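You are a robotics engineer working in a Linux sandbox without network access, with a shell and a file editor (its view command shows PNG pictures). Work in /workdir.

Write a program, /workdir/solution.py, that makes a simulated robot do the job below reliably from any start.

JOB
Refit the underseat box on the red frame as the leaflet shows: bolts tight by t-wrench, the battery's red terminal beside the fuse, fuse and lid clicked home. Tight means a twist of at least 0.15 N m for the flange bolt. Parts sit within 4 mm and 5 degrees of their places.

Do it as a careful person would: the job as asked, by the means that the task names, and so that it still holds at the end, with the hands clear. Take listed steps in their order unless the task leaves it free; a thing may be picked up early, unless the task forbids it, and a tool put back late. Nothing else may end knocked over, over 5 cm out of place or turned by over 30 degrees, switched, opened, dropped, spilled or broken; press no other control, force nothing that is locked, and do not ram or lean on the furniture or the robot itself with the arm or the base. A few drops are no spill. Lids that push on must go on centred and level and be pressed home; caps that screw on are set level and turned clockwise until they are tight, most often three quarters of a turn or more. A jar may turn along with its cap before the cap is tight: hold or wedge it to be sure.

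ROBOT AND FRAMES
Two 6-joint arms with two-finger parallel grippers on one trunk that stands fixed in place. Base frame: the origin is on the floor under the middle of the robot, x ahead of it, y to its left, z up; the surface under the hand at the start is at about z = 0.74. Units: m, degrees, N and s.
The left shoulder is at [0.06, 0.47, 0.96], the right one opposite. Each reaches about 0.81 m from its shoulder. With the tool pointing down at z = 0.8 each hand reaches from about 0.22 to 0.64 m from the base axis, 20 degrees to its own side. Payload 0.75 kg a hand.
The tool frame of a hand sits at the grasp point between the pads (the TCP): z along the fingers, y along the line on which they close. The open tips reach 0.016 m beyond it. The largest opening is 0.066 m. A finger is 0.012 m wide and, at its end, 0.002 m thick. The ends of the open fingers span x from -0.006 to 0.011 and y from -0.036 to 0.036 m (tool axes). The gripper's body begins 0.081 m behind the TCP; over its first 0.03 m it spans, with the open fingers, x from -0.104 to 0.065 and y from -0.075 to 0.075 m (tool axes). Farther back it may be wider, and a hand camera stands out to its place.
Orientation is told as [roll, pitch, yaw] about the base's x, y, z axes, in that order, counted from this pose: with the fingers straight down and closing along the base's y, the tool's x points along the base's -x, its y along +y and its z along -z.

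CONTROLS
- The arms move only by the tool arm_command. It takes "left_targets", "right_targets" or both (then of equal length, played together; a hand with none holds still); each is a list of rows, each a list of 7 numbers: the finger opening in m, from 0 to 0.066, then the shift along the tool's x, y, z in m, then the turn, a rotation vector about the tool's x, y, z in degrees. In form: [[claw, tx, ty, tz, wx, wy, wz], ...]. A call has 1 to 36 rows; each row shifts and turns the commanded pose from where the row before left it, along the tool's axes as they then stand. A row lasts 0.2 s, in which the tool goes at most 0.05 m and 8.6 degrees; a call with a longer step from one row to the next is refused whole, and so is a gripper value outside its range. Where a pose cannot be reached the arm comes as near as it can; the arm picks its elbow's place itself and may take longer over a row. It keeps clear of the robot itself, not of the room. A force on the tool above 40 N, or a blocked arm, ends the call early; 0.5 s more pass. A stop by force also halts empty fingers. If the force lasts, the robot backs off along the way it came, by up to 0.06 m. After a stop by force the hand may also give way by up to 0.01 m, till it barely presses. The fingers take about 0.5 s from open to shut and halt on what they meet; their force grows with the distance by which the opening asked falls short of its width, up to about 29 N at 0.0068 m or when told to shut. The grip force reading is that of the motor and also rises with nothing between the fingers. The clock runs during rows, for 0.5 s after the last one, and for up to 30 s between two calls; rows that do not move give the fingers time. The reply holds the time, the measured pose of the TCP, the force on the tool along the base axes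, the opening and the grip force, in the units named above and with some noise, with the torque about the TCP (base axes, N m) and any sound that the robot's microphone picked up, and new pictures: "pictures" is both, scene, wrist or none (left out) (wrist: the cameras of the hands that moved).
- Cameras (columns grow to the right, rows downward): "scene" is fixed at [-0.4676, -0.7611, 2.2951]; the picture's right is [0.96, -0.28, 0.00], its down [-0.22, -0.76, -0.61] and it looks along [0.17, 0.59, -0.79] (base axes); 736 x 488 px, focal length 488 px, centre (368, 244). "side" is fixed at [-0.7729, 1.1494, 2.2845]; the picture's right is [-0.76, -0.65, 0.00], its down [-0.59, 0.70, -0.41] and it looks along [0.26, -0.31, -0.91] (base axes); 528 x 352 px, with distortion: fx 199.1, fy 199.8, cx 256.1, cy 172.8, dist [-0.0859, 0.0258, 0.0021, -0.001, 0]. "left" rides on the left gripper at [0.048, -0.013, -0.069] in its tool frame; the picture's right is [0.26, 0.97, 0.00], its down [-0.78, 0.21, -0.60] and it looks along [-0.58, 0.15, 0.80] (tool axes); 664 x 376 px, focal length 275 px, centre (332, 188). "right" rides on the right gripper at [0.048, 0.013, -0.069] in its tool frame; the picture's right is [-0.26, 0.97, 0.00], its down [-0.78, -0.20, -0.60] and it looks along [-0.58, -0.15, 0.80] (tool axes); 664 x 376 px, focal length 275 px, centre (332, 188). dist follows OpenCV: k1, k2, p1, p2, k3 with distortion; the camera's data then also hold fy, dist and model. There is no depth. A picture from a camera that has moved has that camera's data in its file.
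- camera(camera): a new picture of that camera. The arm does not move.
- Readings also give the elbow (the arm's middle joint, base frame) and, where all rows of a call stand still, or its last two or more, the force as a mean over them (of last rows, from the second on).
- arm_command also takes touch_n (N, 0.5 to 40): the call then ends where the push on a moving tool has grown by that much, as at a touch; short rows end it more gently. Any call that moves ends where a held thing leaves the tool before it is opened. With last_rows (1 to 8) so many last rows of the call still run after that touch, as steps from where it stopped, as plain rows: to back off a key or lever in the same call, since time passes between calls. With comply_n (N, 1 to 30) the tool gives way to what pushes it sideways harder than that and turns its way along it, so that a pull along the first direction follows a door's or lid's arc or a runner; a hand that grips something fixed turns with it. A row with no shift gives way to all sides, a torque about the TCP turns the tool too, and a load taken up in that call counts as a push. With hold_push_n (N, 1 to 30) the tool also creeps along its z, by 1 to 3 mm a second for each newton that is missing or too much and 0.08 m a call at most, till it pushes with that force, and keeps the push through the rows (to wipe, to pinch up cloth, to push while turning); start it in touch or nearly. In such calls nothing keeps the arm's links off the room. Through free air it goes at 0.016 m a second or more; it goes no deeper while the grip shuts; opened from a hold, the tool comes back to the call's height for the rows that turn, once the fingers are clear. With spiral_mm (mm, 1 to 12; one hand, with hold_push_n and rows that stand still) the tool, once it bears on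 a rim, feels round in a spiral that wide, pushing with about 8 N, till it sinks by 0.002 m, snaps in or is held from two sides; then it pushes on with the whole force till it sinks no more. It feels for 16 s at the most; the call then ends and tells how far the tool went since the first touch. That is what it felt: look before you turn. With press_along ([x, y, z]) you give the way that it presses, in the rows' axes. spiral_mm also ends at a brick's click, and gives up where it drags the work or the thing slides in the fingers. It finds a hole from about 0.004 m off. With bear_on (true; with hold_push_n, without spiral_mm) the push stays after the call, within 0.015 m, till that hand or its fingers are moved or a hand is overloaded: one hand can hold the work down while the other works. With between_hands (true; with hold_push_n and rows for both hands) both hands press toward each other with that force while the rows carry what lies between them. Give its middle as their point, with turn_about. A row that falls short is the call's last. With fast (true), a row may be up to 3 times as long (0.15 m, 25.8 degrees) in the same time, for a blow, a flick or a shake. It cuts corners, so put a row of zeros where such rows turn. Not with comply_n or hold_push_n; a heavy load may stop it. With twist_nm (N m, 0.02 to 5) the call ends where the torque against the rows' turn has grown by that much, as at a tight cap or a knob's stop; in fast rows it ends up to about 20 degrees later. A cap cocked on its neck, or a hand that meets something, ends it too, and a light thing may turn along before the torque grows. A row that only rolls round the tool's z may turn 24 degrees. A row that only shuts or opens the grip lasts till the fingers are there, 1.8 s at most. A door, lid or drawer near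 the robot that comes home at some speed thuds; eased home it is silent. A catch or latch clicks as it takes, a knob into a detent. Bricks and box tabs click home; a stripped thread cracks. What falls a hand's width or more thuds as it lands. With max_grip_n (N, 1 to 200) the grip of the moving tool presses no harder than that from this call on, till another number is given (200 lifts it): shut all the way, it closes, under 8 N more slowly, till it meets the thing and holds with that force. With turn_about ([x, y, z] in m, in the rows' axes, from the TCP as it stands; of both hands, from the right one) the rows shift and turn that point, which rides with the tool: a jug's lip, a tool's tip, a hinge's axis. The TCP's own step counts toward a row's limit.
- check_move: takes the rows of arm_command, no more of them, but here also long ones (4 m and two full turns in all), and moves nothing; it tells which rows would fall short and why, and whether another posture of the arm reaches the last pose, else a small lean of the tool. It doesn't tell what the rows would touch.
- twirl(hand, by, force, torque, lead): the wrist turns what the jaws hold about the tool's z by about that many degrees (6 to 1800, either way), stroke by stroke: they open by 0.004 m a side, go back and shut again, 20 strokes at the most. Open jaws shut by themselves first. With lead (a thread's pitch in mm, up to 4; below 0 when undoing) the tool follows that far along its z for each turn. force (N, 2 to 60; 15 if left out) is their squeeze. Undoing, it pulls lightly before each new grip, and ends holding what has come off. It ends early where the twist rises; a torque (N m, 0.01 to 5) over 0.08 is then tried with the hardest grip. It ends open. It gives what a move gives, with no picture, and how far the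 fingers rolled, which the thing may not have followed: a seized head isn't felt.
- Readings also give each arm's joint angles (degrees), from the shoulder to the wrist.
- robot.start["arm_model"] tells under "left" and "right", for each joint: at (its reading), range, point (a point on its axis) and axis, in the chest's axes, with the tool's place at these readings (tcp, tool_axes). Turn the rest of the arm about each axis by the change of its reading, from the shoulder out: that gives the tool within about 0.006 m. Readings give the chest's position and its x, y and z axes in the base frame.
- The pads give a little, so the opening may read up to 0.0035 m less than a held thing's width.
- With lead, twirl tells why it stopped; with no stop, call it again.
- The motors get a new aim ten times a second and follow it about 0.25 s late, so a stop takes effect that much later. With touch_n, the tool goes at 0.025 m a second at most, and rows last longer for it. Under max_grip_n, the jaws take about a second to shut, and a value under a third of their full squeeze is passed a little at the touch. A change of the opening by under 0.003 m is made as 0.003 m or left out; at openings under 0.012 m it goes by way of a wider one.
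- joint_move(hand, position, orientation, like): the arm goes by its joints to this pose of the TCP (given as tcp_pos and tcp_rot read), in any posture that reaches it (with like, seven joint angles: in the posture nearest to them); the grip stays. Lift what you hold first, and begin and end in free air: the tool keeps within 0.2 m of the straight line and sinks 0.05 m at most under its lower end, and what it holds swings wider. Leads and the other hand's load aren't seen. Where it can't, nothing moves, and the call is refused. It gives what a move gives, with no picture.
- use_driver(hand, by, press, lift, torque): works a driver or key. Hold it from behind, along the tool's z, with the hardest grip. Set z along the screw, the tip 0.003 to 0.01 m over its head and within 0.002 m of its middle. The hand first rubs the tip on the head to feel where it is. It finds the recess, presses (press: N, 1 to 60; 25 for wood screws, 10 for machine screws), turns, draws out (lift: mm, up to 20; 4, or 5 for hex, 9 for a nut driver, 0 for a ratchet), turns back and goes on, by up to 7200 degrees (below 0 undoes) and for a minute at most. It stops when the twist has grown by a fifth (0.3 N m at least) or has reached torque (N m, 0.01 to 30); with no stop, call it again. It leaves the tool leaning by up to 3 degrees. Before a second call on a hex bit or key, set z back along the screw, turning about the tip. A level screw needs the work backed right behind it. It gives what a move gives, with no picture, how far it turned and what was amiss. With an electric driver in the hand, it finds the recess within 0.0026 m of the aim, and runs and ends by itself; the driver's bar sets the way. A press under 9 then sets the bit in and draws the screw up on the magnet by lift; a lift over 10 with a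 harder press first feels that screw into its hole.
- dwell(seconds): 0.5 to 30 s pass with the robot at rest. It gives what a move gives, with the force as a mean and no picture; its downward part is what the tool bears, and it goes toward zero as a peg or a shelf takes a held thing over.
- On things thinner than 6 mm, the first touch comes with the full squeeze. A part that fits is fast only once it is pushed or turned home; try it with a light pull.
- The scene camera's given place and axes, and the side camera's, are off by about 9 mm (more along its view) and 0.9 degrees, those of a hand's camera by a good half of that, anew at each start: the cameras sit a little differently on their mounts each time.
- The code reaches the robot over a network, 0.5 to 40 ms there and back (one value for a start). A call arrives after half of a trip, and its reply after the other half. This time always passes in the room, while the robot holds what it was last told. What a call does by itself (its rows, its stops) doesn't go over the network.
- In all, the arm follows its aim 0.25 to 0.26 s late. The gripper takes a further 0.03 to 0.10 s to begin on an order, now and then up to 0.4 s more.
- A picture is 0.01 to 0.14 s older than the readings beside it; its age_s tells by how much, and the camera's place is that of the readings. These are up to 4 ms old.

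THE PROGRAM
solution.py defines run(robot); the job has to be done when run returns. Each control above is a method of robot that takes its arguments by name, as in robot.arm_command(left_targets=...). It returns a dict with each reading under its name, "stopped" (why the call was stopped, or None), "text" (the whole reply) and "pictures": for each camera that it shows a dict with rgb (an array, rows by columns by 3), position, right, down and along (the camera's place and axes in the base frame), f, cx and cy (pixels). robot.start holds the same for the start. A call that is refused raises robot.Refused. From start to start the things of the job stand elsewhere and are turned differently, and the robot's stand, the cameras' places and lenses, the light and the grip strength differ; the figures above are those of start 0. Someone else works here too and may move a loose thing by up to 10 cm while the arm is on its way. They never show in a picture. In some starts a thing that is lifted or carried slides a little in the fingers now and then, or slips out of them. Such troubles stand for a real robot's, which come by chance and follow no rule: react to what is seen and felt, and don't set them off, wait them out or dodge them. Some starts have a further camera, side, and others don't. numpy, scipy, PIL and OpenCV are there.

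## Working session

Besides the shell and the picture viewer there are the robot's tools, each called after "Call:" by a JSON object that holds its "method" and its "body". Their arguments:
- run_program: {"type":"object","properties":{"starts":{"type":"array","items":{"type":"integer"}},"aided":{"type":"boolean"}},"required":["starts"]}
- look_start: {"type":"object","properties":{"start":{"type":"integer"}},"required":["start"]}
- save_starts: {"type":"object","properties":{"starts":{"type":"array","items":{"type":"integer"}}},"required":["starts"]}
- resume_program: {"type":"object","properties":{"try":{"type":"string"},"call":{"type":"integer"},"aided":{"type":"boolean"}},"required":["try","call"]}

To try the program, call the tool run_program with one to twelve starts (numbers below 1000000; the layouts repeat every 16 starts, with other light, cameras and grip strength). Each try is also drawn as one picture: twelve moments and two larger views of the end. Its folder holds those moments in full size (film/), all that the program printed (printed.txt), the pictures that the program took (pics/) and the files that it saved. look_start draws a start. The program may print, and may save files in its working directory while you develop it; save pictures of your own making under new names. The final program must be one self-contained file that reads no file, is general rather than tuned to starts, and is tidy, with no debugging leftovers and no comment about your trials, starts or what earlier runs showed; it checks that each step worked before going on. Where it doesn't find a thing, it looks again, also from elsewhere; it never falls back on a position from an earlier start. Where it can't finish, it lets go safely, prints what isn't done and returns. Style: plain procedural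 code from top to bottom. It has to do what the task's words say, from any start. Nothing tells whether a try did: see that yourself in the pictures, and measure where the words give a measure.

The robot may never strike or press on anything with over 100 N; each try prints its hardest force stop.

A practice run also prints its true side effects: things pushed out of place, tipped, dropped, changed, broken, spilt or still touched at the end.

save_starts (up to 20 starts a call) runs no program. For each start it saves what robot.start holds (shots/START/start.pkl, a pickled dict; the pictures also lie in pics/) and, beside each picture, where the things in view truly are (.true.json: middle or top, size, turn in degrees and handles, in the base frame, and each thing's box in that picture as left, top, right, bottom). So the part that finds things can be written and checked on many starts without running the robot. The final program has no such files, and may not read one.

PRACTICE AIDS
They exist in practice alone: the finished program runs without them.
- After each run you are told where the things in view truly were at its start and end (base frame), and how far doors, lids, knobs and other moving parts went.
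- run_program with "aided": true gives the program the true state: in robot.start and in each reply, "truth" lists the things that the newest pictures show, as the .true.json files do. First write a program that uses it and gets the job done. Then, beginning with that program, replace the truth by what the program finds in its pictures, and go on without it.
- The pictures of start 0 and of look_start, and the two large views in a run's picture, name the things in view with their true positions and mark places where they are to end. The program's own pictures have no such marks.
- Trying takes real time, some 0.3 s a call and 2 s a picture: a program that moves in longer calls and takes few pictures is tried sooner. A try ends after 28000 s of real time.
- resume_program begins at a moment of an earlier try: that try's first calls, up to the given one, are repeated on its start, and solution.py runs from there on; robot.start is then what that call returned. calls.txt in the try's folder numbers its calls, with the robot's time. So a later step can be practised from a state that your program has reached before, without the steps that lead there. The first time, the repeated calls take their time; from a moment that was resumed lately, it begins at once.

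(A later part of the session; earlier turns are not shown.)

```bash
cd /workdir; cat src/p9a.py
```

```text
# --------------------------------------------------------------- the wrench

SHAFT = 0.113, 0.0047                      # the height of the grip on the shaft, and the shaft's tool z in it
BAR = 0.1595, 0.022                        # the same for the grip along the bar
BESIDE = 0.032                             # how far apart two hands hold the shaft
HEAD = 0.0072                              # the height of the socket's mouth over a bolt's flange, on its head
TWISTS = 0.28, 0.4, 0.52                   # N m; a bolt is tight from 0.15 on, but rubbing also adds to the twist
UNLADEN = 'wrench', 'load', 'other arm'    # left out when the room round the wrench is judged


def beside(W, azimuth, height, depth):
    """The pose of a level tool that points along an azimuth and has the wrench at W between its fingers."""
    return W @ tool_on(pointing(azimuth - bearing(W[:3, 0]), 90), Z * height, np.array([PAD[0], 0, depth]))


def over(h, point, azimuth):
    """The tool's pose that holds the wrench upright on a point while it points along an azimuth."""
    T = inv(ARM[h]['inside'])
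    return pose(rz(azimuth - bearing(T[:3, 2])), point) @ T


def sweep(h, point):
    """The lowest and the highest azimuth between which a hand can swing round the wrench on a point."""
    spans = [[]]
    for azimuth in bearing(point - SHOULDER[h]) + np.arange(-87, 88, 3):
        qs = [posture(h, beside(shift(point), azimuth, *where), 4) for where in (SHAFT, BAR)]
        if all(q is not None and q[4] < -12 and clearance(h, q, 0.066, (*UNLADEN, 'shoulder')) > 0.004 for q in qs):
            spans[-1].append(azimuth)
        else:
            spans.append([])
    span = max(spans, key=len)
    if len(span) < 22:
        raise Failed('the %s hand has no room to turn the wrench' % h)
    return span[0], span[-1]


def swing(h, point, azimuth, gap=None, **options):
    """Turn the tool about the upright line through a point until it points along an azimuth."""
    T = goal(h)
    by = wrap(azimuth - bearing(T[:3, 2]))
    qs = trace(h, ARM[h]['q'], [about(point, rz(turn)) @ T for turn in np.linspace(0, by, int(abs(by) / 6) + 2)[1:]])
    if qs is None:
        raise Failed('the %s hand cannot swing the wrench' % h)
    return follow(h, qs, gap, **options)


def evidence(views, W, solids, drops=(0,), blur=0, parts=(STEM, HANDLE)):
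    """How much the views bear out some parts of the wrench, if it is lower than W by each of `drops` (mm)."""
    changes, stem = -np.outer(drops, [*W[:3, 2], 0, 0, 0]), [block(W, (-6.5, 6.5), (-6.5, 6.5), (0, 154))]
    found = [edge_scores(views, part, W, changes, blur, [*solids, *stem * (part is HANDLE)]) for part in parts]
    return sum((scores - 0.05) * weight for scores, weight in found)


def fit_wrench(views, W, spread, solids, drops, pivot):
    """The wrench's likely poses near W, or lower by one of `drops` (mm), with their scores. Its bar may be
    turned any way unless `spread` leaves no doubt of that."""
    W = refine(views, STEM, W, np.multiply(spread, [1, 1, 0, 1, 1, 0]), (3, 2, 1), solids, pivot=pivot)[0]
    yaws = np.arange(-90, 90, 4) if spread[5] else [0]
    table = np.float32([evidence(views, W @ pose(rz(yaw)), solids, drops, 2) for yaw in yaws])
    table -= np.add.outer(0.05 * np.abs(yaws), 0.15 * np.abs(drops))
    return [refine(views, WRENCH, W @ pose(rz(yaws[i]), -drops[j] * MM * Z), np.multiply(spread, 0.7),
                   (2, 1, 1, 0, 0), solids, pivot=pivot) for i, j in peaks(table - table.min() + 1, 5)[:3]]


def see_wrench(views, W, spread, h=None):
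    """The pose of the wrench that should be at W. It may lean on its foot, or have swung and slid in a hand."""
    if h:
        T = here(h)
        pivot, solids = at(T, [PAD[0], 0, SHAFT[1]]), finger_solids(T, opening(h))
        height, room = at(inv(W), pivot)[2], max(distances(W[None, :3, 3], ('wrench',))[0], 0)
        rise, fall = max(height - 0.07, 0.003) if spread[5] else 0.003, max(min(BAR[0] - height, room + 0.003), 0)
        drops = 1.5 * np.arange(-int(rise / 0.0015), int(fall / 0.0015) + 1)
        moved = [shift(depth * MM * T[:3, 2]) @ about(pivot, rot(T[:3, 1], swing)) @ W
                 for swing in range(-40, 41, 2) for depth in (-3, 0, 3)]
    else:
        pivot, solids, drops = W[:3, 3], (), 1.5 * np.arange(-2 * spread[2], 2 * spread[2] + 1)
        moved = [about(pivot, rot(lean, 1)) @ W for lean in lattice((-8, 8), (-8, 8), (0, 0), 1.6) / MM]
    parts = (STEM, HANDLE) if h else (STEM,)
    table = np.array([evidence(views, P, solids, drops, 2, parts) - 0.15 * np.abs(drops) for P in moved])
    guesses, fits = [(W, drops)], []
    for i in np.argsort(-table.max(1)):
        if all(angle(moved[i], other) > 2.5 for other, _ in guesses[1:]):
            drop = drops[table[i].argmax()]
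            guesses.append((moved[i] @ up(-drop * MM), drops - drop))
    for some in (guesses[:2], guesses[2:8]):
        fits += [fit for P, lower in some for fit in fit_wrench(views, P, spread, solids, lower, pivot)]
        seen, score = max(fits, key=lambda fit: evidence(views, fit[0], solids)[0]
                          - 0.05 * angle(fit[0], W) - 250 * apart(fit[0], W))
        print('   wrench', desc(seen), round(score, 2), NOW['is']('wrench', seen))  # DBG
        if score > 0.33 and np.linalg.norm(seen[:3, 2] - W[:3, 2]) < 0.05:
            break
    if score < 0.25:
        raise Failed('the wrench is not seen')
    return seen


def check_wrench(h, views, turn):
    """See how the wrench sits in a hand, with its own camera and some views by the other hand."""
    if not 0.004 < opening(h) < 0.012:
        raise Failed('the wrench is not in the hand')
    carry(h, 'wrench', inv(here(h)) @ see_wrench([snap(h), *views], held(h), [1.5, 1.5, 2, 1.5, 1.5, turn], h))


def check_socket(h):
    """See how the wrench hangs in a hand while the other one watches the socket. That one view leaves its
    height in doubt, which therefore stays as it was known."""
    view, before = snap(OTHER[h]), grip_height(h)
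    check_wrench(h, [dict(view, camera=NOW['watch'] @ view['camera'])], 0)
    if abs(grip_height(h) - before) > 0.008:
        raise Failed('the wrench seems to have slid in the fingers')
    carry(h, 'wrench', ARM[h]['inside'] @ up(grip_height(h) - before))


def grip_height(h):
    return at(inv(ARM[h]['inside']), PAD)[2]


def swung(h):
    """By how many degrees the wrench is off square in a hand."""
    return abs(slant(ARM[h]['inside'][:3, 2]) - 90)


def watch_bar(h):
    """Have the other hand look down on the wrench in a hand."""
    views = look(at(held(h), 0.13 * Z), 0.25, 2, (), (25, 62), OTHER[h])
    if views:
        check_wrench(h, views, 4)
    park(OTHER[h])


def watch_socket(h, W, name):
    """Have the other hand watch the socket go down to W and onto a thing, which shows by how much that
    hand's camera is off."""
    WORLD['wrench'] = [part for turn in range(-30, 31, 10) for part in wrench_blocks(W @ pose(rz(turn), 0.005 * Z))]
    views = look(middle(name) + 0.04 * Z, 0.17, 1, ('wrench',), (50, 90), OTHER[h])
    del WORLD['wrench']
    if not views:
        raise Failed('the %s hand cannot watch the wrench' % OTHER[h])
    P, score = refine(views, kind(name)['model'], PLACE[name], [0.8, 0.8, 0.8, 0, 0, 1], (1, 1, 0, 0, 0))
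    print('   watch', ((P - PLACE[name])[:3, 3] * 1000).round(1), round(score, 2), [np.linalg.norm(v['camera'][:3, 3] - middle(name)).round(3) for v in views])  # DBG
    NOW['watch'] = shift((PLACE[name] - P)[:3, 3] * (score > 0.15))
    check_socket(h)


def grasp_shaft(h):
    """Shut the fingers, which are round the shaft, on the wrench."""
    if not 0.004 < grip(h, 0) < 0.012:
        raise Failed('the fingers missed the wrench')
    I = inv(here(h)) @ PLACE['wrench']
    shaft = at(I, at(inv(I), PAD) * Z)
    carry(h, 'wrench', shift(-shaft[1] * Y) @ about(shaft, rz(wrap(180 - bearing(I[:3, 2])))) @ I)


def reach_wrench(h, azimuth, height=SHAFT[0]):
    """Come to the upright wrench from the side, and take it by its shaft."""
    T = beside(PLACE['wrench'], azimuth, height, SHAFT[1])
    travel(h, solve(h, T @ up(-0.06), posture(h, T), 1.5), 0.066)
    put('wrench', see_wrench([snap(h)], PLACE['wrench'], [1, 1, 1, 0.5, 0.5, 0]))
    T = beside(PLACE['wrench'], azimuth, height, SHAFT[1])
    line(h, T, 0.026, step=0.008)
    learn(h)
    settle(h, T, tolerance=0.001, lever=0.05, tries=4)
    grasp_shaft(h)


def leave_wrench(h):
    """Open the fingers and back away from the upright wrench."""
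    put('wrench', held(h))
    hold(h)
    follow(h, [joints(h)], 0.026)
    line(h, goal(h) @ up(-0.06), step=0.01)


def best_azimuth(h, point, height=SHAFT[0]):
    """The azimuth from which a hand best comes to the wrench on a point and lifts it, in sight of the other."""
    def cost(azimuth):
        T = beside(shift(point), azimuth, height, SHAFT[1])
        q = posture(h, T, 6)
        way = q is not None and trace(h, q, [T @ up(-0.03), T @ up(-0.06), T @ up(-0.03), *lifts(T, 0.125)])
        if not way:
            return np.inf
        bent = -np.array(way)[:, 4]
        awkward = abs(azimuth - radial) + 0.3 * SIDE[h] * azimuth + 3 * max(0, 30 - bent[0]) + 5 * max(0, bent.max() - 98)
        return awkward - 5000 * min(least_room(h, way, 0.066, UNLADEN), 0.02)

    radial = bearing(point - SHOULDER[h])
    return min(radial + np.arange(-100, 101, 5), key=cost)


def pass_wrench(g, inward=65):
    """Give the wrench from a hand to the other, which takes it beside the first one's fingers. Both point
    `inward` by so many degrees."""
    h, point = OTHER[g], np.array([0.36, 0, PLACE['box'][2, 3] + 0.18])
    print('   pass', g, inward)  # DBG
    travel(g, posture(g, over(g, point, -inward * SIDE[g])))
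    watch_bar(g)
    put('wrench', held(g))
    height = grip_height(g)
    reach_wrench(h, -inward * SIDE[h], height - BESIDE if height > 0.092 else max(SHAFT[0], height + BESIDE))
    leave_wrench(g)
    del WORLD['wrench']
    park(g)


def wrench_stands():
    """Tell if the wrench is seen to stand where it was left."""
    for attempt in range(2 if PLACE['wrench'][2, 2] > 0.8 else 0):
        views = look(middle('wrench'), 0.22, 3, ('wrench',), (20, 70))
        try:
            put('wrench', see_wrench(views, PLACE['wrench'], [1.5, 1.5, 4, 1, 1, 4]))
        except Failed:
            continue
        if apart(PLACE['stand'], PLACE['wrench']) < 0.02:
            put('stand', refine(views, STAND, PLACE['stand'], [1.5, 1.5, 0.5, 0, 0, 1], solids=WORLD['wrench'])[0])
            print('   stand', desc(PLACE['stand']))  # DBG
        return True
    return False


def pick_up_wrench():
    """Take the wrench from where it has fallen, and have the other hand take it square."""
    if PLACE['wrench'][2, 2] > 0.8:
        seek('wrench')
    locate('wrench')
    put('wrench', PLACE['wrench'] @ pose(rz(180 * (PLACE['wrench'][2, 1] < 0))))
    h, how, T, _, _ = plan('wrench', PLACE['wrench'], [])
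    park(OTHER[h])
    take(h, 'wrench', how, T)
    pass_wrench(h)


def get_wrench(h):
    """Have the wrench square in a hand: from where it is, and by way of the other hand if need be."""
    if not holder('wrench') and wrench_stands():
        point = PLACE['wrench'][:3, 3]
        g = 'left' if point[1] > 0 else 'right'
        reach_wrench(g, best_azimuth(g, point))
        line(g, up(0.1) @ goal(g), step=0.008)
    if not holder('wrench'):
        pick_up_wrench()
    if holder('wrench') == h and swung(h) > 4:
        pass_wrench(h)
    if holder('wrench') != h:
        pass_wrench(OTHER[h])


def hover(h, point, azimuth, height):
    """Bring the wrench above a point, and see that it is still square in the hand."""
    go_above(h, over(h, point, azimuth), height)
    watch_bar(h)
    if swung(h) > 12:
        raise Failed('the wrench has swung in the fingers')
    return over(h, point, azimuth) @ ARM[h]['inside']


def feel_head(h, W):
    """Lower the wrench toward W, where it is turned so that the socket cannot go on the bolt. The touch on the
    head tells how far the wrench reaches down from the hand."""
    T = W @ inv(ARM[h]['inside'])
    line(h, up(0.016) @ T, step=0.008)
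    learn(h)
    settle(h, up(0.015) @ T, ARM[h]['inside'][:3, 3], 0.001, 0.03, 3)
    for height in np.arange(0.001, -0.012, -0.003):
        line(h, up(height) @ T, step=0.003)
        above = held(h)[2, 3] - W[2, 3]
        print('   feel', round(height * 1000), desc(inv(W) @ held(h)), NOW['spy'](h))  # DBG
        if above > height + 0.0045:
            carry(h, 'wrench', ARM[h]['inside'] @ up(HEAD - above))
            return line(h, up(above + 0.008) @ T, step=0.004)
    raise Failed('the socket does not meet the bolt')


def engage(h, name, azimuth):
    """Set the socket on the head of a bolt, flats to flats, with the hand within 30 degrees of an azimuth."""
    point = at(PLACE[name], 0.0015 * Z)
    W = hover(h, point, azimuth, 0.075)
    turn = wrap(bearing(PLACE[name][:3, 0]) - bearing(W[:3, 0]), 60)
    feel_head(h, W @ pose(rz(turn - np.copysign(30, turn))))
    W = W @ pose(rz(turn))
    line(h, up(0.03) @ W @ inv(ARM[h]['inside']), step=0.01)
    watch_socket(h, W, name)
    enter(h, W, HEAD, 0.009, 0.0013, 0.03, check_socket, (8, -8, 19, -19))
    put('wrench', pose(rz(bearing(held(h)[:3, 0])), point))
    hold(h)
    follow(h, [joints(h)], 0.026)
    park(OTHER[h])
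    line(h, beside(PLACE['wrench'], bearing(goal(h)[:3, 2]), *SHAFT))
    see_bar(h, name)


def see_bar(h, name, azimuth=None):
    """Open the hand wide and note how the wrench and the bolt under it are turned, if need be as also seen
    from another azimuth. Gives the bar's bearing."""
    grip(h, 0.066)
    views = [snap(h)]
    if azimuth is not None:
        swing(h, PLACE['wrench'][:3, 3], azimuth)
        views.append(snap(h))
    yaw = bearing(see_wrench(views, PLACE['wrench'], [1, 1, 1, 1, 1, 3])[:3, 0])
    put('wrench', pose(rz(yaw), PLACE['wrench'][:3, 3]))
    put(name, pose(rz(yaw + 5), PLACE[name][:3, 3]))
    return yaw


def clockwise(before, after):
    """How far the bar has been turned between two of its bearings."""
    return (before - after + 25) % 180 - 25


def run_down(h, name, low, high):
    """Spin the wrench by its shaft, stroke by stroke, until it slips in the fingers."""
    point = PLACE['wrench'][:3, 3]
    for stroke in range(int(3000 / (high - low))):
        before = bearing(PLACE['wrench'][:3, 0])
        swing(h, point, high, 0.026)
        learn(h)
        grip(h, 0)
        swing(h, point, low)
        gap = opening(h)  # DBG
        short = clockwise(before, see_bar(h, name)) < 0.75 * (high - low)
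        print('   stroke', stroke, round(clockwise(before, bearing(PLACE['wrench'][:3, 0]))), round(high - low), gap)  # DBG
        if short and clockwise(before, see_bar(h, name, low + 50)) < 0.75 * (high - low):
            return
    raise Failed('the bolt does not seat')


def pull_bar(h, name, azimuth, low, twist):
    """Take the wrench along its bar and turn it toward `low`. Tells if the twist came to be enough, and how
    far the wrench has turned."""
    point = PLACE['wrench'][:3, 3]
    T = beside(PLACE['wrench'], azimuth, *BAR)
    swing(h, point, azimuth, 0.066)
    line(h, up(SHAFT[0] - BAR[0]) @ T)
    line(h, T, step=0.01)
    learn(h)
    settle(h, T, tolerance=0.001, lever=0.05, tries=3)
    if not 0.006 < grip(h, 0) < 0.012:
        raise Failed('the fingers missed the bar')
    ran = swing(h, point, low, twist_nm=twist)
    print('   pulled', ran, round(azimuth - bearing(here(h)[:3, 2])), round(azimuth - low), opening(h), NOW['read'][h + '_ft_torque'])  # DBG
    follow(h, [joints(h)], 0.066)
    line(h, beside(PLACE['wrench'], bearing(goal(h)[:3, 2]), SHAFT[0], BAR[1]), step=0.01)
    line(h, beside(PLACE['wrench'], bearing(goal(h)[:3, 2]), *SHAFT))
    return not ran, clockwise(azimuth, see_bar(h, name, azimuth))


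def lift_wrench(h, azimuth):
    """Take the wrench by its shaft and lift it off the bolt. Where the socket binds, take it anew."""
    W = PLACE['wrench']
    for aside in (0, 5, -5, 10, -10):
        swing(h, W[:3, 3], azimuth + aside, 0.026)
        learn(h)
        settle(h, beside(W, azimuth + aside, *SHAFT), tolerance=0.001, lever=0.05, tries=3)
        grasp_shaft(h)
        T = goal(h)
        line(h, up(0.025) @ T, step=0.004)
        print('   lifted', desc(inv(T) @ here(h)))  # DBG
        if here(h)[2, 3] > T[2, 3] + 0.012:
            return line(h, up(0.075) @ T, step=0.005)
        line(h, T, step=0.005)
        put('wrench', W)
        hold(h)
        follow(h, [joints(h)], 0.026)
    raise Failed('the wrench binds on the bolt')


def tighten(n):
    """Run the n-th bolt down with the wrench, and tighten it by the bar."""
    name = BOLTS[n]
    h = 'left' if PLACE[name][1, 3] > PLACE['box'][1, 3] else 'right'
    get_wrench(h)
    place = PLACE[name][:2, 3]
    seated = np.r_[place, hole('box', n, COLLAR_TOP)[2]]
    low, high = sweep(h, seated)
    centre = (low + high) / 2
    print('   sweep', low, high)  # DBG
    engage(h, name, centre)
    stops, turned = 0, 0
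    for attempt in range(10):
        if not attempt or turned > 70:
            run_down(h, name, max(low, centre - 57), min(high, centre + 57))
            turned = 0
        put('wrench', pose(PLACE['wrench'][:3, :3], seated + 0.0015 * Z))
        put(name, pose(PLACE[name][:3, :3], seated))
        azimuth = low + (bearing(PLACE['wrench'][:3, 0]) - low) % 180
        if not low + 40 < azimuth < high:
            turn = -60 if azimuth - 60 > low + 40 and azimuth - 60 < high else 60
            lift_wrench(h, centre - turn / 2)
            engage(h, name, centre + turn / 2)
            continue
        stopped, more = pull_bar(h, name, azimuth, max(low, azimuth - 55), TWISTS[stops])
        stops, turned = stops + stopped, turned + more
        print('   tight?', stops, round(turned))  # DBG
        if stopped and (turned > 20 or stops == len(TWISTS)):
            return lift_wrench(h, centre)
    raise Failed('the %s does not get tight' % name)


def return_wrench():
    """Put the wrench back. The hands meet at an angle that leaves its bar pointing about as it did at first."""
    h = 'left' if PLACE['stand'][1, 3] > 0 else 'right'
    g, point = OTHER[h], at(PLACE['stand'], STAND_FLOOR * MM * Z)
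    if holder('wrench') == g:
        bar = bearing(held(g)[:3, 0]) - bearing(here(g)[:3, 2]) + best_azimuth(h, point, SHAFT[0] - BESIDE)
        pass_wrench(g, min(range(56, 125, 4), key=lambda inward: abs(wrap(bar + 2 * inward * SIDE[h] - NOW['bar'], 180))))
    get_wrench(h)
    W = hover(h, point, best_azimuth(h, point, grip_height(h)), 0.115)
    line(h, up(0.07) @ W @ inv(ARM[h]['inside']), step=0.01)
    watch_socket(h, up(0.04) @ W, 'stand')
    T = enter(h, W, (STAND_TOP - STAND_FLOOR) * MM, 0.008, 0.0016, 0.1, check_socket)
    line(h, up(0.001) @ T, step=0.006)
    print('   in stand', desc(inv(W) @ held(h)), NOW['spy'](h))  # DBG
    leave_wrench(h)
    if see_wrench([snap(h)], W, [1, 1, 2, 1.5, 1.5, 3])[2, 3] > point[2] + 0.01:
        raise Failed('the wrench does not stand in its stand')
```

```bash
cd /workdir; cat src/p9b.py src/p1.py src/p2.py
```

```text
# ------------------------------------------------------------------ the job

def set_down(h):
    """Lower the held thing straight down onto whatever is under it, and let go."""
    name = ARM[h]['thing']
    points = np.r_[at(held(h), kind(name).get('body', outline(name))), at(here(h), hand_points(opening(h)))]
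    drop = next(z for z in np.arange(0, 1, 0.002) if distances(points - z * Z).min() < 0.001)
    line(h, up(-drop) @ here(h), step=0.005)
    put(name, held(h))
    let_go(h, min(opening(h) + 0.012, 0.066), 0.03)


def recover():
    """After a mishap: put down what is held, or note where it was lost, and get the hands clear."""
    for name in ('unseen', 'astray', *[ARM[h]['thing'] for h in HANDS]):
        WORLD.pop(name, None)
    for h in HANDS:
        name = ARM[h]['thing']
        if name and opening(h) < 0.0015:
            PLACE[name] = held(h)
            hold(h)
        elif name and name != 'wrench':
            try:
                places = rest_places(name, held(h)[:3, 3])
                put_down(h, (places + [where_taken(h)])[ways_on(h, [], places, 0).argmin()])
            except Failed:
                if ARM[h]['thing']:
                    set_down(h)
        if not ARM[h]['thing']:
            grip(h, min(opening(h) + 0.012, 0.066))
            park(h)


STEPS = [('finding the things', explore, ()), ('the box on the frame', fit_box, ()),
         ('lining up the box', line_up_box, ()),
         *[('starting %s' % name, start_bolt, (n,)) for n, name in enumerate(BOLTS)],
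         *[('tightening %s' % name, tighten, (n,)) for n, name in enumerate(BOLTS)],
         ('the wrench back in its stand', return_wrench, ()),
         ('the battery', fit_battery, ()), ('the fuse', fit_fuse, ()), ('the lid', fit_lid, ())]


def do(step, arguments):
    """Do a step, trying again after a mishap; tells if it got done."""
    for attempt in range(8):
        NOW['chance'] = min(attempt, 4)
        try:
            if attempt:
                recover()
            step(*arguments)
            return True
        except Exception as trouble:    # a failed check, a refused call, or pictures that show too little to go on
            print('Trouble:', trouble)
    return False


def run(robot):
    begin(robot)
    left = list(STEPS)
    while left and do(*left[0][1:]):
        left.pop(0)
    if holder('wrench') and not do(return_wrench, ()) and holder('wrench'):
        do(set_down, (holder('wrench'),))
    do(recover, ())
    print('Not done: ' + ', '.join(what for what, _, _ in left) if left else 'Done.')
"""Refit the underseat box on the red frame: box, four bolts, battery, fuse, lid."""
from heapq import heappop, heappush
from itertools import combinations, product

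import cv2
import numpy as np
import scipy.sparse as sparse
from scipy.sparse.csgraph import connected_components, dijkstra
from scipy.spatial import ConvexHull
from scipy.spatial.distance import cdist
from scipy.spatial.transform import Rotation

MM = 0.001
X, Y, Z = np.eye(3)
HANDS = ('left', 'right')
OTHER = {'left': 'right', 'right': 'left'}
SIDE = {'left': 1, 'right': -1}
RANDOM = np.random.default_rng(0)

NOW = {}      # the robot, its last readings and the height of the table
ARM = {}      # for each hand: its calibration, its last order and what it holds
PLACE = {}    # for each thing: its pose
WORLD = {}    # for each thing: the blocks that the arms have to keep clear of
THREADS = {}  # for two of the frame's holes: their place, and the views that showed them
FITTED = set()    # the things that are in their places


class Failed(Exception):
    """A step could not be done."""


# ---------------------------------------------------------------- geometry

def unit(v):
    return np.asarray(v, float) / np.linalg.norm(v, axis=-1, keepdims=True)


def rot(axis, degrees):
    return Rotation.from_rotvec(np.asarray(axis, float) * np.radians(degrees)).as_matrix()


def rz(degrees):
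    c, s = np.cos(np.radians(degrees)), np.sin(np.radians(degrees))
    return np.array([[c, -s, 0], [s, c, 0], [0, 0, 1]])


def ry(degrees):
    c, s = np.cos(np.radians(degrees)), np.sin(np.radians(degrees))
    return np.array([[c, 0, s], [0, 1, 0], [-s, 0, c]])


def rvec(R):
    return np.degrees(Rotation.from_matrix(R).as_rotvec())


def pose(R, p=(0, 0, 0)):
    T = np.eye(4)
    T[:3, :3], T[:3, 3] = R, p
    return T


def shift(p):
    return pose(np.eye(3), p)


def up(height):
    return shift(Z * height)


def about(point, R):
    return shift(point) @ pose(R) @ shift(-np.asarray(point))


def inv(T):
    return pose(T[:3, :3].T, -T[:3, :3].T @ T[:3, 3])


def at(T, points):
    return np.asarray(points, float) @ T[:3, :3].T + T[:3, 3]


def twist(v):
    """The pose for a shift in mm and a rotation vector in degrees."""
    return pose(rot(v[3:], 1), np.asarray(v[:3]) * MM)


def apart(A, B):
    return np.linalg.norm(A[:3, 3] - B[:3, 3])


def angle(A, B):
    cosine = (np.sum(A[:3, :3] * B[:3, :3]) - 1) / 2
    return np.degrees(np.arccos(np.clip(cosine, -1, 1)))


def between(A, B, t):
    R = rot(rvec(B[:3, :3] @ A[:3, :3].T), t) @ A[:3, :3]
    return pose(R, A[:3, 3] + t * (B - A)[:3, 3])


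def bearing(v):
    return np.degrees(np.arctan2(v[1], v[0]))


def slant(v):
    """The angle between a direction and the vertical."""
    return np.degrees(np.arctan2(np.hypot(v[0], v[1]), v[2]))


def wrap(degrees, period=360):
    return (np.asarray(degrees) + period / 2) % period - period / 2


def level(T):
    return pose(rz(bearing(T[:3, 0])), T[:3, 3])


# -------------------------------------------------------------- kinematics

DOWN = np.diag([-1.0, 1, -1])
SHOULDER = {h: np.array([0.06, 0.47 * SIDE[h], 0.96]) for h in HANDS}
JOINT_SIGN = {'left': np.array([-1.0, 1, 1, -1, 1, -1]), 'right': np.ones(6)}
UPPER_ARM, FOREARM, HAND = np.array([0.0595, 0, 0.3]), 0.3, 0.1998
LOWEST = np.array([-175, -104, 2, -175, -105, -175])
HIGHEST = np.array([175, 70, 178, 175, 126, 175])
AHEAD = np.array([0, 9, 130, 0, 41, 0])    # in this posture the fingertips are about where they are read
STIFFNESS = np.array([300, 160, 250, 65, 110, 10])
STALL = 12.2    # N m; the shoulder can hold more than this, but it cannot rise against it
HEAVY = 0.3     # kg; a thing of this mass droops in the fingers, and cannot be lifted far out
PAD = np.array([2.7, 0, 12]) * MM    # middle of the fingertips' pads in the tool frame
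MOUNT = {h: pose(Rotation.from_matrix([[0.2565 * s, -0.7752, -0.5772], [0.9666, 0.2057 * s, 0.1532 * s],
                                       [0, -0.5972, 0.8021]]).as_matrix(), [0.0477, -0.0127 * s, -0.0697])
         for h, s in SIDE.items()}    # each hand's camera in its tool frame, by design


def pointing(azimuth, tilt, roll=0):
    """The tool leaning from straight down toward an azimuth; with no roll its camera is low."""
    return rz(azimuth) @ ry(-tilt) @ DOWN @ rz(roll)


def chain(h, q):
    """The joints' axes, a point on each of them, and the pose of the tool."""
    R1 = rz(q[0])
    R2 = R1 @ ry(q[1])
    R3 = R2 @ ry(q[2])
    R4 = R3 @ rz(q[3])
    R5 = R4 @ ry(q[4])
    elbow = SHOULDER[h] + R2 @ UPPER_ARM
    wrist = elbow + R3[:, 2] * FOREARM
    axes = np.array([Z, R1[:, 1], R2[:, 1], R3[:, 2], R4[:, 1], R5[:, 2]])
    points = np.array([SHOULDER[h], SHOULDER[h], elbow, wrist, wrist, wrist])
    return axes, points, pose(R5 @ rz(q[5]), wrist + R5[:, 2] * HAND)


def fk(h, q):
    return chain(h, q)[2]


def ik(h, T, near, margin):
    """The joint angles nearest to `near` that reach T, or None."""
    w = T[:3, 3] - T[:3, 2] * HAND - SHOULDER[h]
    upper, crank = np.linalg.norm(UPPER_ARM), slant(UPPER_ARM)
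    cosine = (w @ w - upper ** 2 - FOREARM ** 2) / (2 * upper * FOREARM)
    if abs(cosine) > 1 - margin * 0.006:
        return None
    bend = np.arccos(min(cosine, 1))
    lead = np.degrees(np.arctan2(FOREARM * np.sin(bend), upper + FOREARM * cosine))
    arm = [bearing(w), slant(w) - lead - crank, np.degrees(bend) + crank]
    M = (rz(arm[0]) @ ry(arm[1] + arm[2])).T @ T[:3, :3]
    a, b, c = bearing(M[:, 2]), slant(M[:, 2]), bearing([-M[2, 0], M[2, 1]])
    both = [np.array(arm + [a, b, c]), np.array(arm + [wrap(a + 180), -b, wrap(c + 180)])]
    fit = [q for q in both if np.all(q > LOWEST + margin) and np.all(q < HIGHEST - margin)]
    return min(fit, key=lambda q: np.abs(q - near).sum(), default=None)


def read_pose(h):
    R = Rotation.from_euler('xyz', NOW['read'][h + '_tcp_rot'], degrees=True).as_matrix()
    return pose(R @ DOWN, NOW['read'][h + '_tcp_pos'])


def joints(h):
    """The joint angles as read, made finer by the reading of the tool's pose."""
    q = np.delete(NOW['read'][h + '_joint angles'], 2) * JOINT_SIGN[h]
    fine = ik(h, read_pose(h), q, -10)
    return fine if fine is not None and np.abs(fine - q).max() < 0.15 else q


def opening(h):
    return NOW['read'][h + '_finger_gap']


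def actual(h, q):
    """The true joint angles at these readings: the pose that is read is shifted, and the joints' zeros are off."""
    return ik(h, shift(ARM[h]['bias']) @ fk(h, q), q, -90) + ARM[h]['offsets']


def tool_at(h, q):
    """Where the tool truly is at these joint readings."""
    return ARM[h]['base'] @ fk(h, actual(h, q))


def here(h):
    return tool_at(h, joints(h))


def goal(h):
    return tool_at(h, ARM[h]['q'])


def solve(h, T, near=None, margin=3):
    """The joint readings at which the tool truly is at T, or None."""
    arm = ARM[h]
    q = ik(h, inv(arm['base']) @ T, arm['q'] if near is None else near, margin)
    return None if q is None else ik(h, shift(-arm['bias']) @ fk(h, q - arm['offsets']), q, 0.5)


def arc(h, q0, q1, step=0.035, turn=7):
    """Even steps of the joints from q0 to q1."""
    Ts = [fk(h, q) for q in np.linspace(q0, q1, 7)]
    longest = max(max(apart(A, B) / step, angle(A, B) / turn) for A, B in zip(Ts, Ts[1:]))
    return list(np.linspace(q0, q1, int(6 * longest) + 2)[1:])


def trace(h, q0, poses, jump=35):
    """The joint angles along some poses of the tool, or None if one can't be reached."""
    qs = [q0]
    for T in poses:
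        q = solve(h, T, qs[-1], 1.5)
        if q is None or np.abs(q - qs[-1]).max() > jump:
            return None
        qs.append(q)
    return qs[1:]


def straight(h, q0, B, step=0.02, turn=6):
    A = tool_at(h, q0)
    n = int(max(apart(A, B) / step, angle(A, B) / turn)) + 1
    return trace(h, q0, [between(A, B, (i + 1) / n) for i in range(n)])


# ------------------------------------------------- driving the soft joints

def call(control, **arguments):
    reply = getattr(NOW['robot'], control)(**arguments)
    if 'left_tcp_pos' in reply:
        NOW['read'] = reply
    heard = str(reply.get('heard'))
    NOW['clicks'] += heard.count('snap') + heard.count('click') - heard.count('pop')
    return reply


def torques(h, q, force, point):
    """The joint torques from a force on a point that is given in the tool frame."""
    axes, points, T = chain(h, q)
    return np.cross(axes, at(T, point) - points) @ force


def weights(h, q, mass, centre):
    """The joint torques from the arm's own weight, and those from a load with its centre in the tool frame."""
    axes, points, T = chain(h, q)
    shoulder, elbow, wrist = points[1:4]
    links = ((0.8, 0.3 * shoulder + 0.7 * elbow, 2), (0.35, 0.65 * elbow + 0.35 * wrist, 3),
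             (0.45, 0.15 * elbow + 0.85 * wrist, 4), (0.85, wrist + 0.07 * T[:3, 2], 6))
    own = np.zeros(6)
    for kg, point, n in links:
        own[:n] -= 9.81 * kg * np.cross(axes[:n], point - points[:n])[:, 2]
    return own, torques(h, q, -9.81 * mass * Z, centre)


def strain(h, q, load=None):
    """The torque on the shoulder, with what the hand holds or with a load of this mass and centre."""
    return sum(weights(h, q, *(load or (ARM[h]['mass'], ARM[h]['centre']))))[1]


def may_rise(h, q):
    return ARM[h]['mass'] < HEAVY or strain(h, q) < NOW['limit']


def tipped(h, T, degrees):
    """The tool's pose T with the wrist tipped toward the shoulder about the foot of what the hand holds."""
    outward = unit((at(T, -HAND * Z) - SHOULDER[h]) * [1, 1, 0])
    return about(at(T, ARM[h]['inside'][:3, 3]), rot(np.cross(outward, Z), degrees)) @ T


def spared(h, q0, q1):
    """The joints q1, with the load tipped a little if the shoulder would have to rise from q0 but cannot."""
    if q1[1] > q0[1] - 0.1 or may_rise(h, q0):
        return q1
    for degrees in np.arange(0, 6, 0.1):
        q = solve(h, tipped(h, tool_at(h, q1), -degrees), q1, 0.5)
        if q is not None and q[1] >= q0[1]:
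            return q
    raise Failed('the %s shoulder cannot lift its load' % h)


def aim(h, q, way=0):
    """The aim that holds the joints at q against gravity, and against friction on their way."""
    own, load = weights(h, q, ARM[h]['mass'], ARM[h]['centre'])
    sag = own * [0, 0.125, 0.15, 0.5, 0.3, 0] + np.degrees(load / STIFFNESS)
    friction = [0.13, 0.19, 0.12, 0.22, 0.25, 0.11] + np.abs(own + load) * [0, 0.08, 0.083, 0.12, 0, 0]
    return q - sag + friction * way


def send(h, aims, gap=None, **options):
    """Play a list of joint aims as rows, and tell if they ran to their end."""
    arm, rows = ARM[h], []
    arm['gap'] = arm['gap'] if gap is None else gap
    for q in aims:
        A, B = fk(h, arm['aim']), fk(h, q)
        n = int(max(apart(A, B) / 0.04, angle(A, B) / 7.5)) + 1
        for step in np.linspace(arm['aim'], q, n + 1)[1:]:
            B = fk(h, step)
            D, A = inv(A) @ B, B
            rows.append([float(x) for x in (arm['gap'], *D[:3, 3], *rvec(D[:3, :3]))])
        arm['aim'] = q
    for i in range(0, len(rows), 36):
        reply = call('arm_command', **{h + '_targets': rows[i:i + 36]}, **options)
        if reply['stopped'] or 'out of reach' in reply['text']:
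            resync(h)
            if reply['stopped'] and not options:
                raise Failed('the %s arm was %s' % (h, reply['stopped']))
            return False
    return True


def resync(h):
    """Order the pose in which the arm is, so that the running sum of the rows is known again."""
    arm = ARM[h]
    arm['q'] = joints(h)
    arm['aim'] = aim(h, arm['q'])
    T = fk(h, arm['aim'])
    turn = Rotation.from_matrix(T[:3, :3] @ DOWN).as_euler('xyz', degrees=True)
    like = np.insert(arm['q'] * JOINT_SIGN[h], 2, 0)
    try:
        call('joint_move', hand=h, position=T[:3, 3].tolist(), orientation=turn.tolist(), like=like.tolist())
    except NOW['robot'].Refused:
        arm['aim'] = arm['q']


def follow(h, qs, gap=None, **options):
    """Lead the joints through qs, taking up their friction on the way and easing off at the end.
    The more the shoulder bears, the more slowly it can rise."""
    last, way, aims = joints(h), np.zeros(6), []
    q = last
    for target in qs:
        target = spared(h, q, target)
        rows = int(max(q[1] - target[1], 0) / max(1.8 * (STALL - strain(h, q)), 0.25)) + 1
        for q in np.linspace(q, target, rows + 1)[1:]:
            moves = np.abs(q - last) > [0.03, 0.03 if may_rise(h, q) else 0.11, 0.03, 0.03, 0.03, 0.03]
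            way, last = np.where(moves, np.sign(q - last), way), np.where(moves, q, last)
            aims.append(aim(h, q, 0.85 * way))
    ARM[h]['q'] = q
    return send(h, aims + [aims[-1], aim(h, q)], gap, **options)


def learn(h, gain=0.2):
    """The sum of the rows drifts: after a move in free air, correct it by where the arm came to rest."""
    ARM[h]['aim'] = ARM[h]['aim'] + gain * np.clip(joints(h) - ARM[h]['q'], -2, 2)


def line(h, T, gap=None, step=0.02):
    qs = straight(h, ARM[h]['q'], T, step)
    if qs is None or not follow(h, qs, gap):
        raise Failed('a straight move is out of reach of the %s arm' % h)


def grip(h, gap):
    send(h, [ARM[h]['aim']] * 2, gap)
    return opening(h)


def settle(h, T, point=PAD, tolerance=0.0005, lever=0.012, tries=8):
    """Bring the tool to T by small pushes on a few joints at a time. What counts is the place of
    `point`, its height less than the rest, and the turn as it shows on an arm of length `lever`."""
    weight, boost = np.array([1, 1, 0.5]), np.full(6, 0.7)
    scatter = np.array([0.2, 0.35, 0.3, 0.2, 0.2, 0.1]) * MM
    for attempt in range(tries + 1):
        q = joints(h)
        now = tool_at(h, q)
        error = np.r_[(at(T, point) - at(now, point)) * weight, lever * np.radians(rvec((T @ inv(now))[:3, :3]))]
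        if np.linalg.norm(error) < tolerance or attempt == tries:
            break
        J = np.radians(np.r_[[torques(h, q, row, point) for row in np.diag(weight)], lever * chain(h, q)[0].T])
        plans, free = [], may_rise(h, q)
        for some in (list(c) for n in range(1, 6) for c in combinations(range(6), n)):
            dq = np.zeros(6)
            dq[some] = np.linalg.solve(J[:, some].T @ J[:, some] + 1e-7 * np.eye(len(some)), J[:, some].T @ error)
            if dq[1] >= 0 or free:
                plans.append((np.sum((error - J @ dq) ** 2) + 1e-7 * dq @ dq + np.sum(scatter[some] ** 2), dq))
        dq = min(plans, key=lambda plan: plan[0])[1]
        ARM[h]['q'] = q + dq
        send(h, [aim(h, q + dq, np.sign(dq) * boost)] * 2 + [aim(h, q + dq)])
        done = np.divide(joints(h) - q, dq, out=np.ones(6), where=dq != 0)
        boost += 0.12 * (done < 0.5) - 0.1 * (done > 1.5)
        learn(h, 0.3)
    ARM[h]['q'] = q
    return np.linalg.norm(error) < tolerance


def hold(h, name=None, points=(), mass=0, centre=PAD):
    """Note what a hand holds: its outline, mass and centre, in the tool frame."""
    ARM[h].update(thing=name, held=np.reshape(points, (-1, 3)), mass=mass, centre=centre)


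def begin(robot):
    NOW.update(robot=robot, read=robot.start, table=0.74, pictures=0, clicks=0, missed=[], tried=[],
               chance=0, limit=STALL)
    cv2.setNumThreads(1)
    for h in HANDS:
        ARM[h] = dict(gap=0.066, base=np.eye(4), bias=np.zeros(3), offsets=np.zeros(6), mount=MOUNT[h])
        hold(h)
        resync(h)
```

```bash
cd /workdir; ls runs | tail -12; grep -n "step 12" -A45 runs/072_start51/debug.txt | cut -c1-220 | head -90
```

```text
071_start73
071_start77
071_start81
071_start82
072_start51
072_start52
072_start54
072_start56
072_start58
072_start60
072_start62
072_start89
471:== step 12 the battery call 1495 t 3067.6 cpu 308 pics 405 18:30:03
472-   box [493.9  50.3 753.8] tilt 0.3 az -12.4 yaw -90.0 0.5 | TRUE off [ 0.3 -0.8  2. ] yaw -90 tilt 0
473-   see battery [627.7 316.4 739.7] tilt 0.4 az 115.0 yaw -84.2 0.51 | TRUE off [ 0.5 -0.3 -4. ] yaw -84 tilt 0
474-   see lid [574.6 445.4 740.6] tilt 0.3 az 152.1 yaw -97.5 0.43 | TRUE off [-0.5 -0.5  0.6] yaw -97 tilt 0
475-   pre battery left [622.3 316.4 820.8] tilt 167.9 az 4.0 yaw 5.9 [-0.3  0.1  0.2] 0.43 | TRUE off [ 0.4 -0.2 -3.8] yaw -84 tilt 0
476-   settle False 4 [-0.8 -0.7  0.1] [ 0.   0.1 -0.1]
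477-   settle True 0 [ 0.4 -0.5 -1. ] [ 0.  -0.2  0. ]
478-   slid [-0.03  0.03  0.  ] [-0.3  4.8  0.6] tilt 0.4 az 35.7 yaw 0.4 11.31169331383734
479-   hold battery [ 0.  -0.4  1.1] tilt 0.7 az 105.0 yaw -0.4 0.44 0.0389 tilt 1 | TRUE off [ 0.9 -0.5 -3. ] yaw -84 tilt 0
480-   hold battery [-0.7 -2.5 -1.4] tilt 1.4 az 61.8 yaw -0.4 0.45 0.0389 tilt 2 | TRUE off [-0.9  0.1 -3.9] yaw -90 tilt 0
481-   settle True 6 [-0.2  0.5  0.4] [-0.1  0.1  0.1]
482-   enter 0 0 0 [-0.   1.9 27.6] tilt 0.6 az -122.8 yaw -0.1 | TRUE off [-1.  -0.7 -3.7] yaw -89 tilt 2
483-   hold battery [ 0.9 -0.   0.3] tilt 0.6 az -178.7 yaw -0.3 0.48 0.0389 tilt 1 | TRUE off [-0.9 -0.8 -3.5] yaw -89 tilt 1
484-   settle True 6 [-0.  -0.2  0.4] [-0.1  0.3  0.2]
485-   enter -0.6 0 0 [ 1.1  4.2 26.3] tilt 0.7 az -99.3 yaw -0.7 | TRUE off [-0.9 -1.  -4. ] yaw -90 tilt 3
486-   hold battery [-1.1  0.9 -0.2] tilt 1.1 az -47.0 yaw -0.1 0.47 0.0389 tilt 1 | TRUE off [-0.6 -0.5 -4.2] yaw -90 tilt 3
487-   lowered 0.002 [ 0.3  6.6 21.2] tilt 1.9 az -71.0 yaw -0.8 | TRUE off [-2.3  0.3 -4.2] yaw -90 tilt 9
488-   fitted [1.  0.4 6.7] tilt 4.2 az -85.7 yaw -2.1 0.27 | TRUE off [ -4.4  -1.1 -10.7] yaw -90 tilt 17
489- ['traced', 'fit_battery']
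490-Trouble: the battery does not sit in its well
491-   box [493.2  50.3 753.5] tilt 0.3 az -1.5 yaw -90.1 0.49 | TRUE off [-0.5 -0.7  1.7] yaw -90 tilt 0
492-   fitted [0.2 3.2 7.5] tilt 7.4 az -92.0 yaw -0.0 0.35 | TRUE off [ -4.8   0.3 -10.6] yaw -90 tilt 17
493-   see battery [497.  160.7 765.8] tilt 7.2 az 178.1 yaw -90.1 0.33 | TRUE off [ -4.4  -1.1 -10.2] yaw -90 tilt 17
494-   pre battery left [486.8 161.  847.4] tilt 160.8 az -0.7 yaw -180.0 [-0.8  0.6 -0.1] 0.29 | TRUE off [ -5.2  -0.4 -10.3] yaw -90 tilt 17
495-   settle True 2 [ 0.1 -0.2  0.2] [ 0.2 -0.1 -0.1]
496-   settle False 2 [-0.9 -1.4  1.3] [-0.2  0.1 -0.2]
497-   hold battery [-0.7  0.1 -0.5] tilt 1.0 az -12.8 yaw 0.3 0.29 0.0389 tilt 7 | TRUE off [ -5.5  -1.1 -11.7] yaw -90 tilt 17
498-   hold battery [ 2.4 -0.   0.8] tilt 1.6 az 178.4 yaw 0.2 0.29 0.0389 tilt 2 | TRUE off [-6.6 -2.3 -9.8] yaw -89 tilt 9
499-   settle True 3 [-0.3 -0.4 -0.7] [-0.3  0.   0. ]
500-   enter 0 0 0 [ 2.   0.4 25.9] tilt 0.4 az -155.3 yaw 0.3 | TRUE off [-6.  -1.5 -9.9] yaw -90 tilt 10
501-   lowered 0.002 [ 3.4  0.6 13.6] tilt 0.5 az -122.8 yaw -0.0 | TRUE off [ -7.1  -2.  -10.2] yaw -90 tilt 12
502-   fitted [-0.4  1.8  6.5] tilt 5.6 az -97.1 yaw 0.9 0.3 | TRUE off [ -5.7   0.2 -12.5] yaw -90 tilt 17
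503- ['traced', 'fit_battery']
504-Trouble: the battery does not sit in its well
505-   box [493.7  50.  753.5] tilt 0.3 az -5.4 yaw -90.0 0.5 | TRUE off [-0.  -1.   1.7] yaw -90 tilt 0
506-   fitted [-3.7  4.5  7.5] tilt 8.1 az -81.9 yaw 0.3 0.4 | TRUE off [ -4.5   1.7 -11.7] yaw -90 tilt 17
507-   see battery [499.1 163.9 765.4] tilt 7.9 az -172.9 yaw -91.1 0.3 | TRUE off [ -3.8   0.2 -11.6] yaw -90 tilt 17
508-   pre battery left [485.2 161.  846.1] tilt 168.0 az 48.0 yaw -2.4 [-0.3  0.  -0. ] 0.35 | TRUE off [ -4.3   0.3 -11.7] yaw -90 tilt 17
509-   settle True 3 [-0.5  0.4 -0.3] [0.2 0.4 0.1]
510-   settle True 2 [-0.3  0.3 -0.8] [0.2 0.1 0.3]
511-   put down battery [280.6   7.2 740. ] tilt 0.0 az 0.0 yaw 0.0
512-   see battery [289.8  13.4 740.1] tilt 0.1 az 39.1 yaw 1.1 0.5 | TRUE off [-0.1 -0.5 -3.5] yaw 1 tilt 0
513-   pre battery left [289.9  16.3 822.1] tilt 179.9 az -140.9 yaw -88.9 [ 0.4 -0.1  0. ] 0.5 | TRUE off [ 0.2 -0.7 -3.5] yaw 1 tilt 0
514-   settle True 3 [-0.2  0.2 -0.4] [-0.2 -0.  -0.1]
515-   settle False 2 [ 0.9 -0.5  0.1] [-0.2 -0.3 -0.2]
516-   hold battery [0.2 0.8 0.1] tilt 0.8 az -103.6 yaw -0.1 0.5 0.0389 tilt 1 | TRUE off [-0.4 -0.7 -3.7] yaw 1 tilt 0
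```

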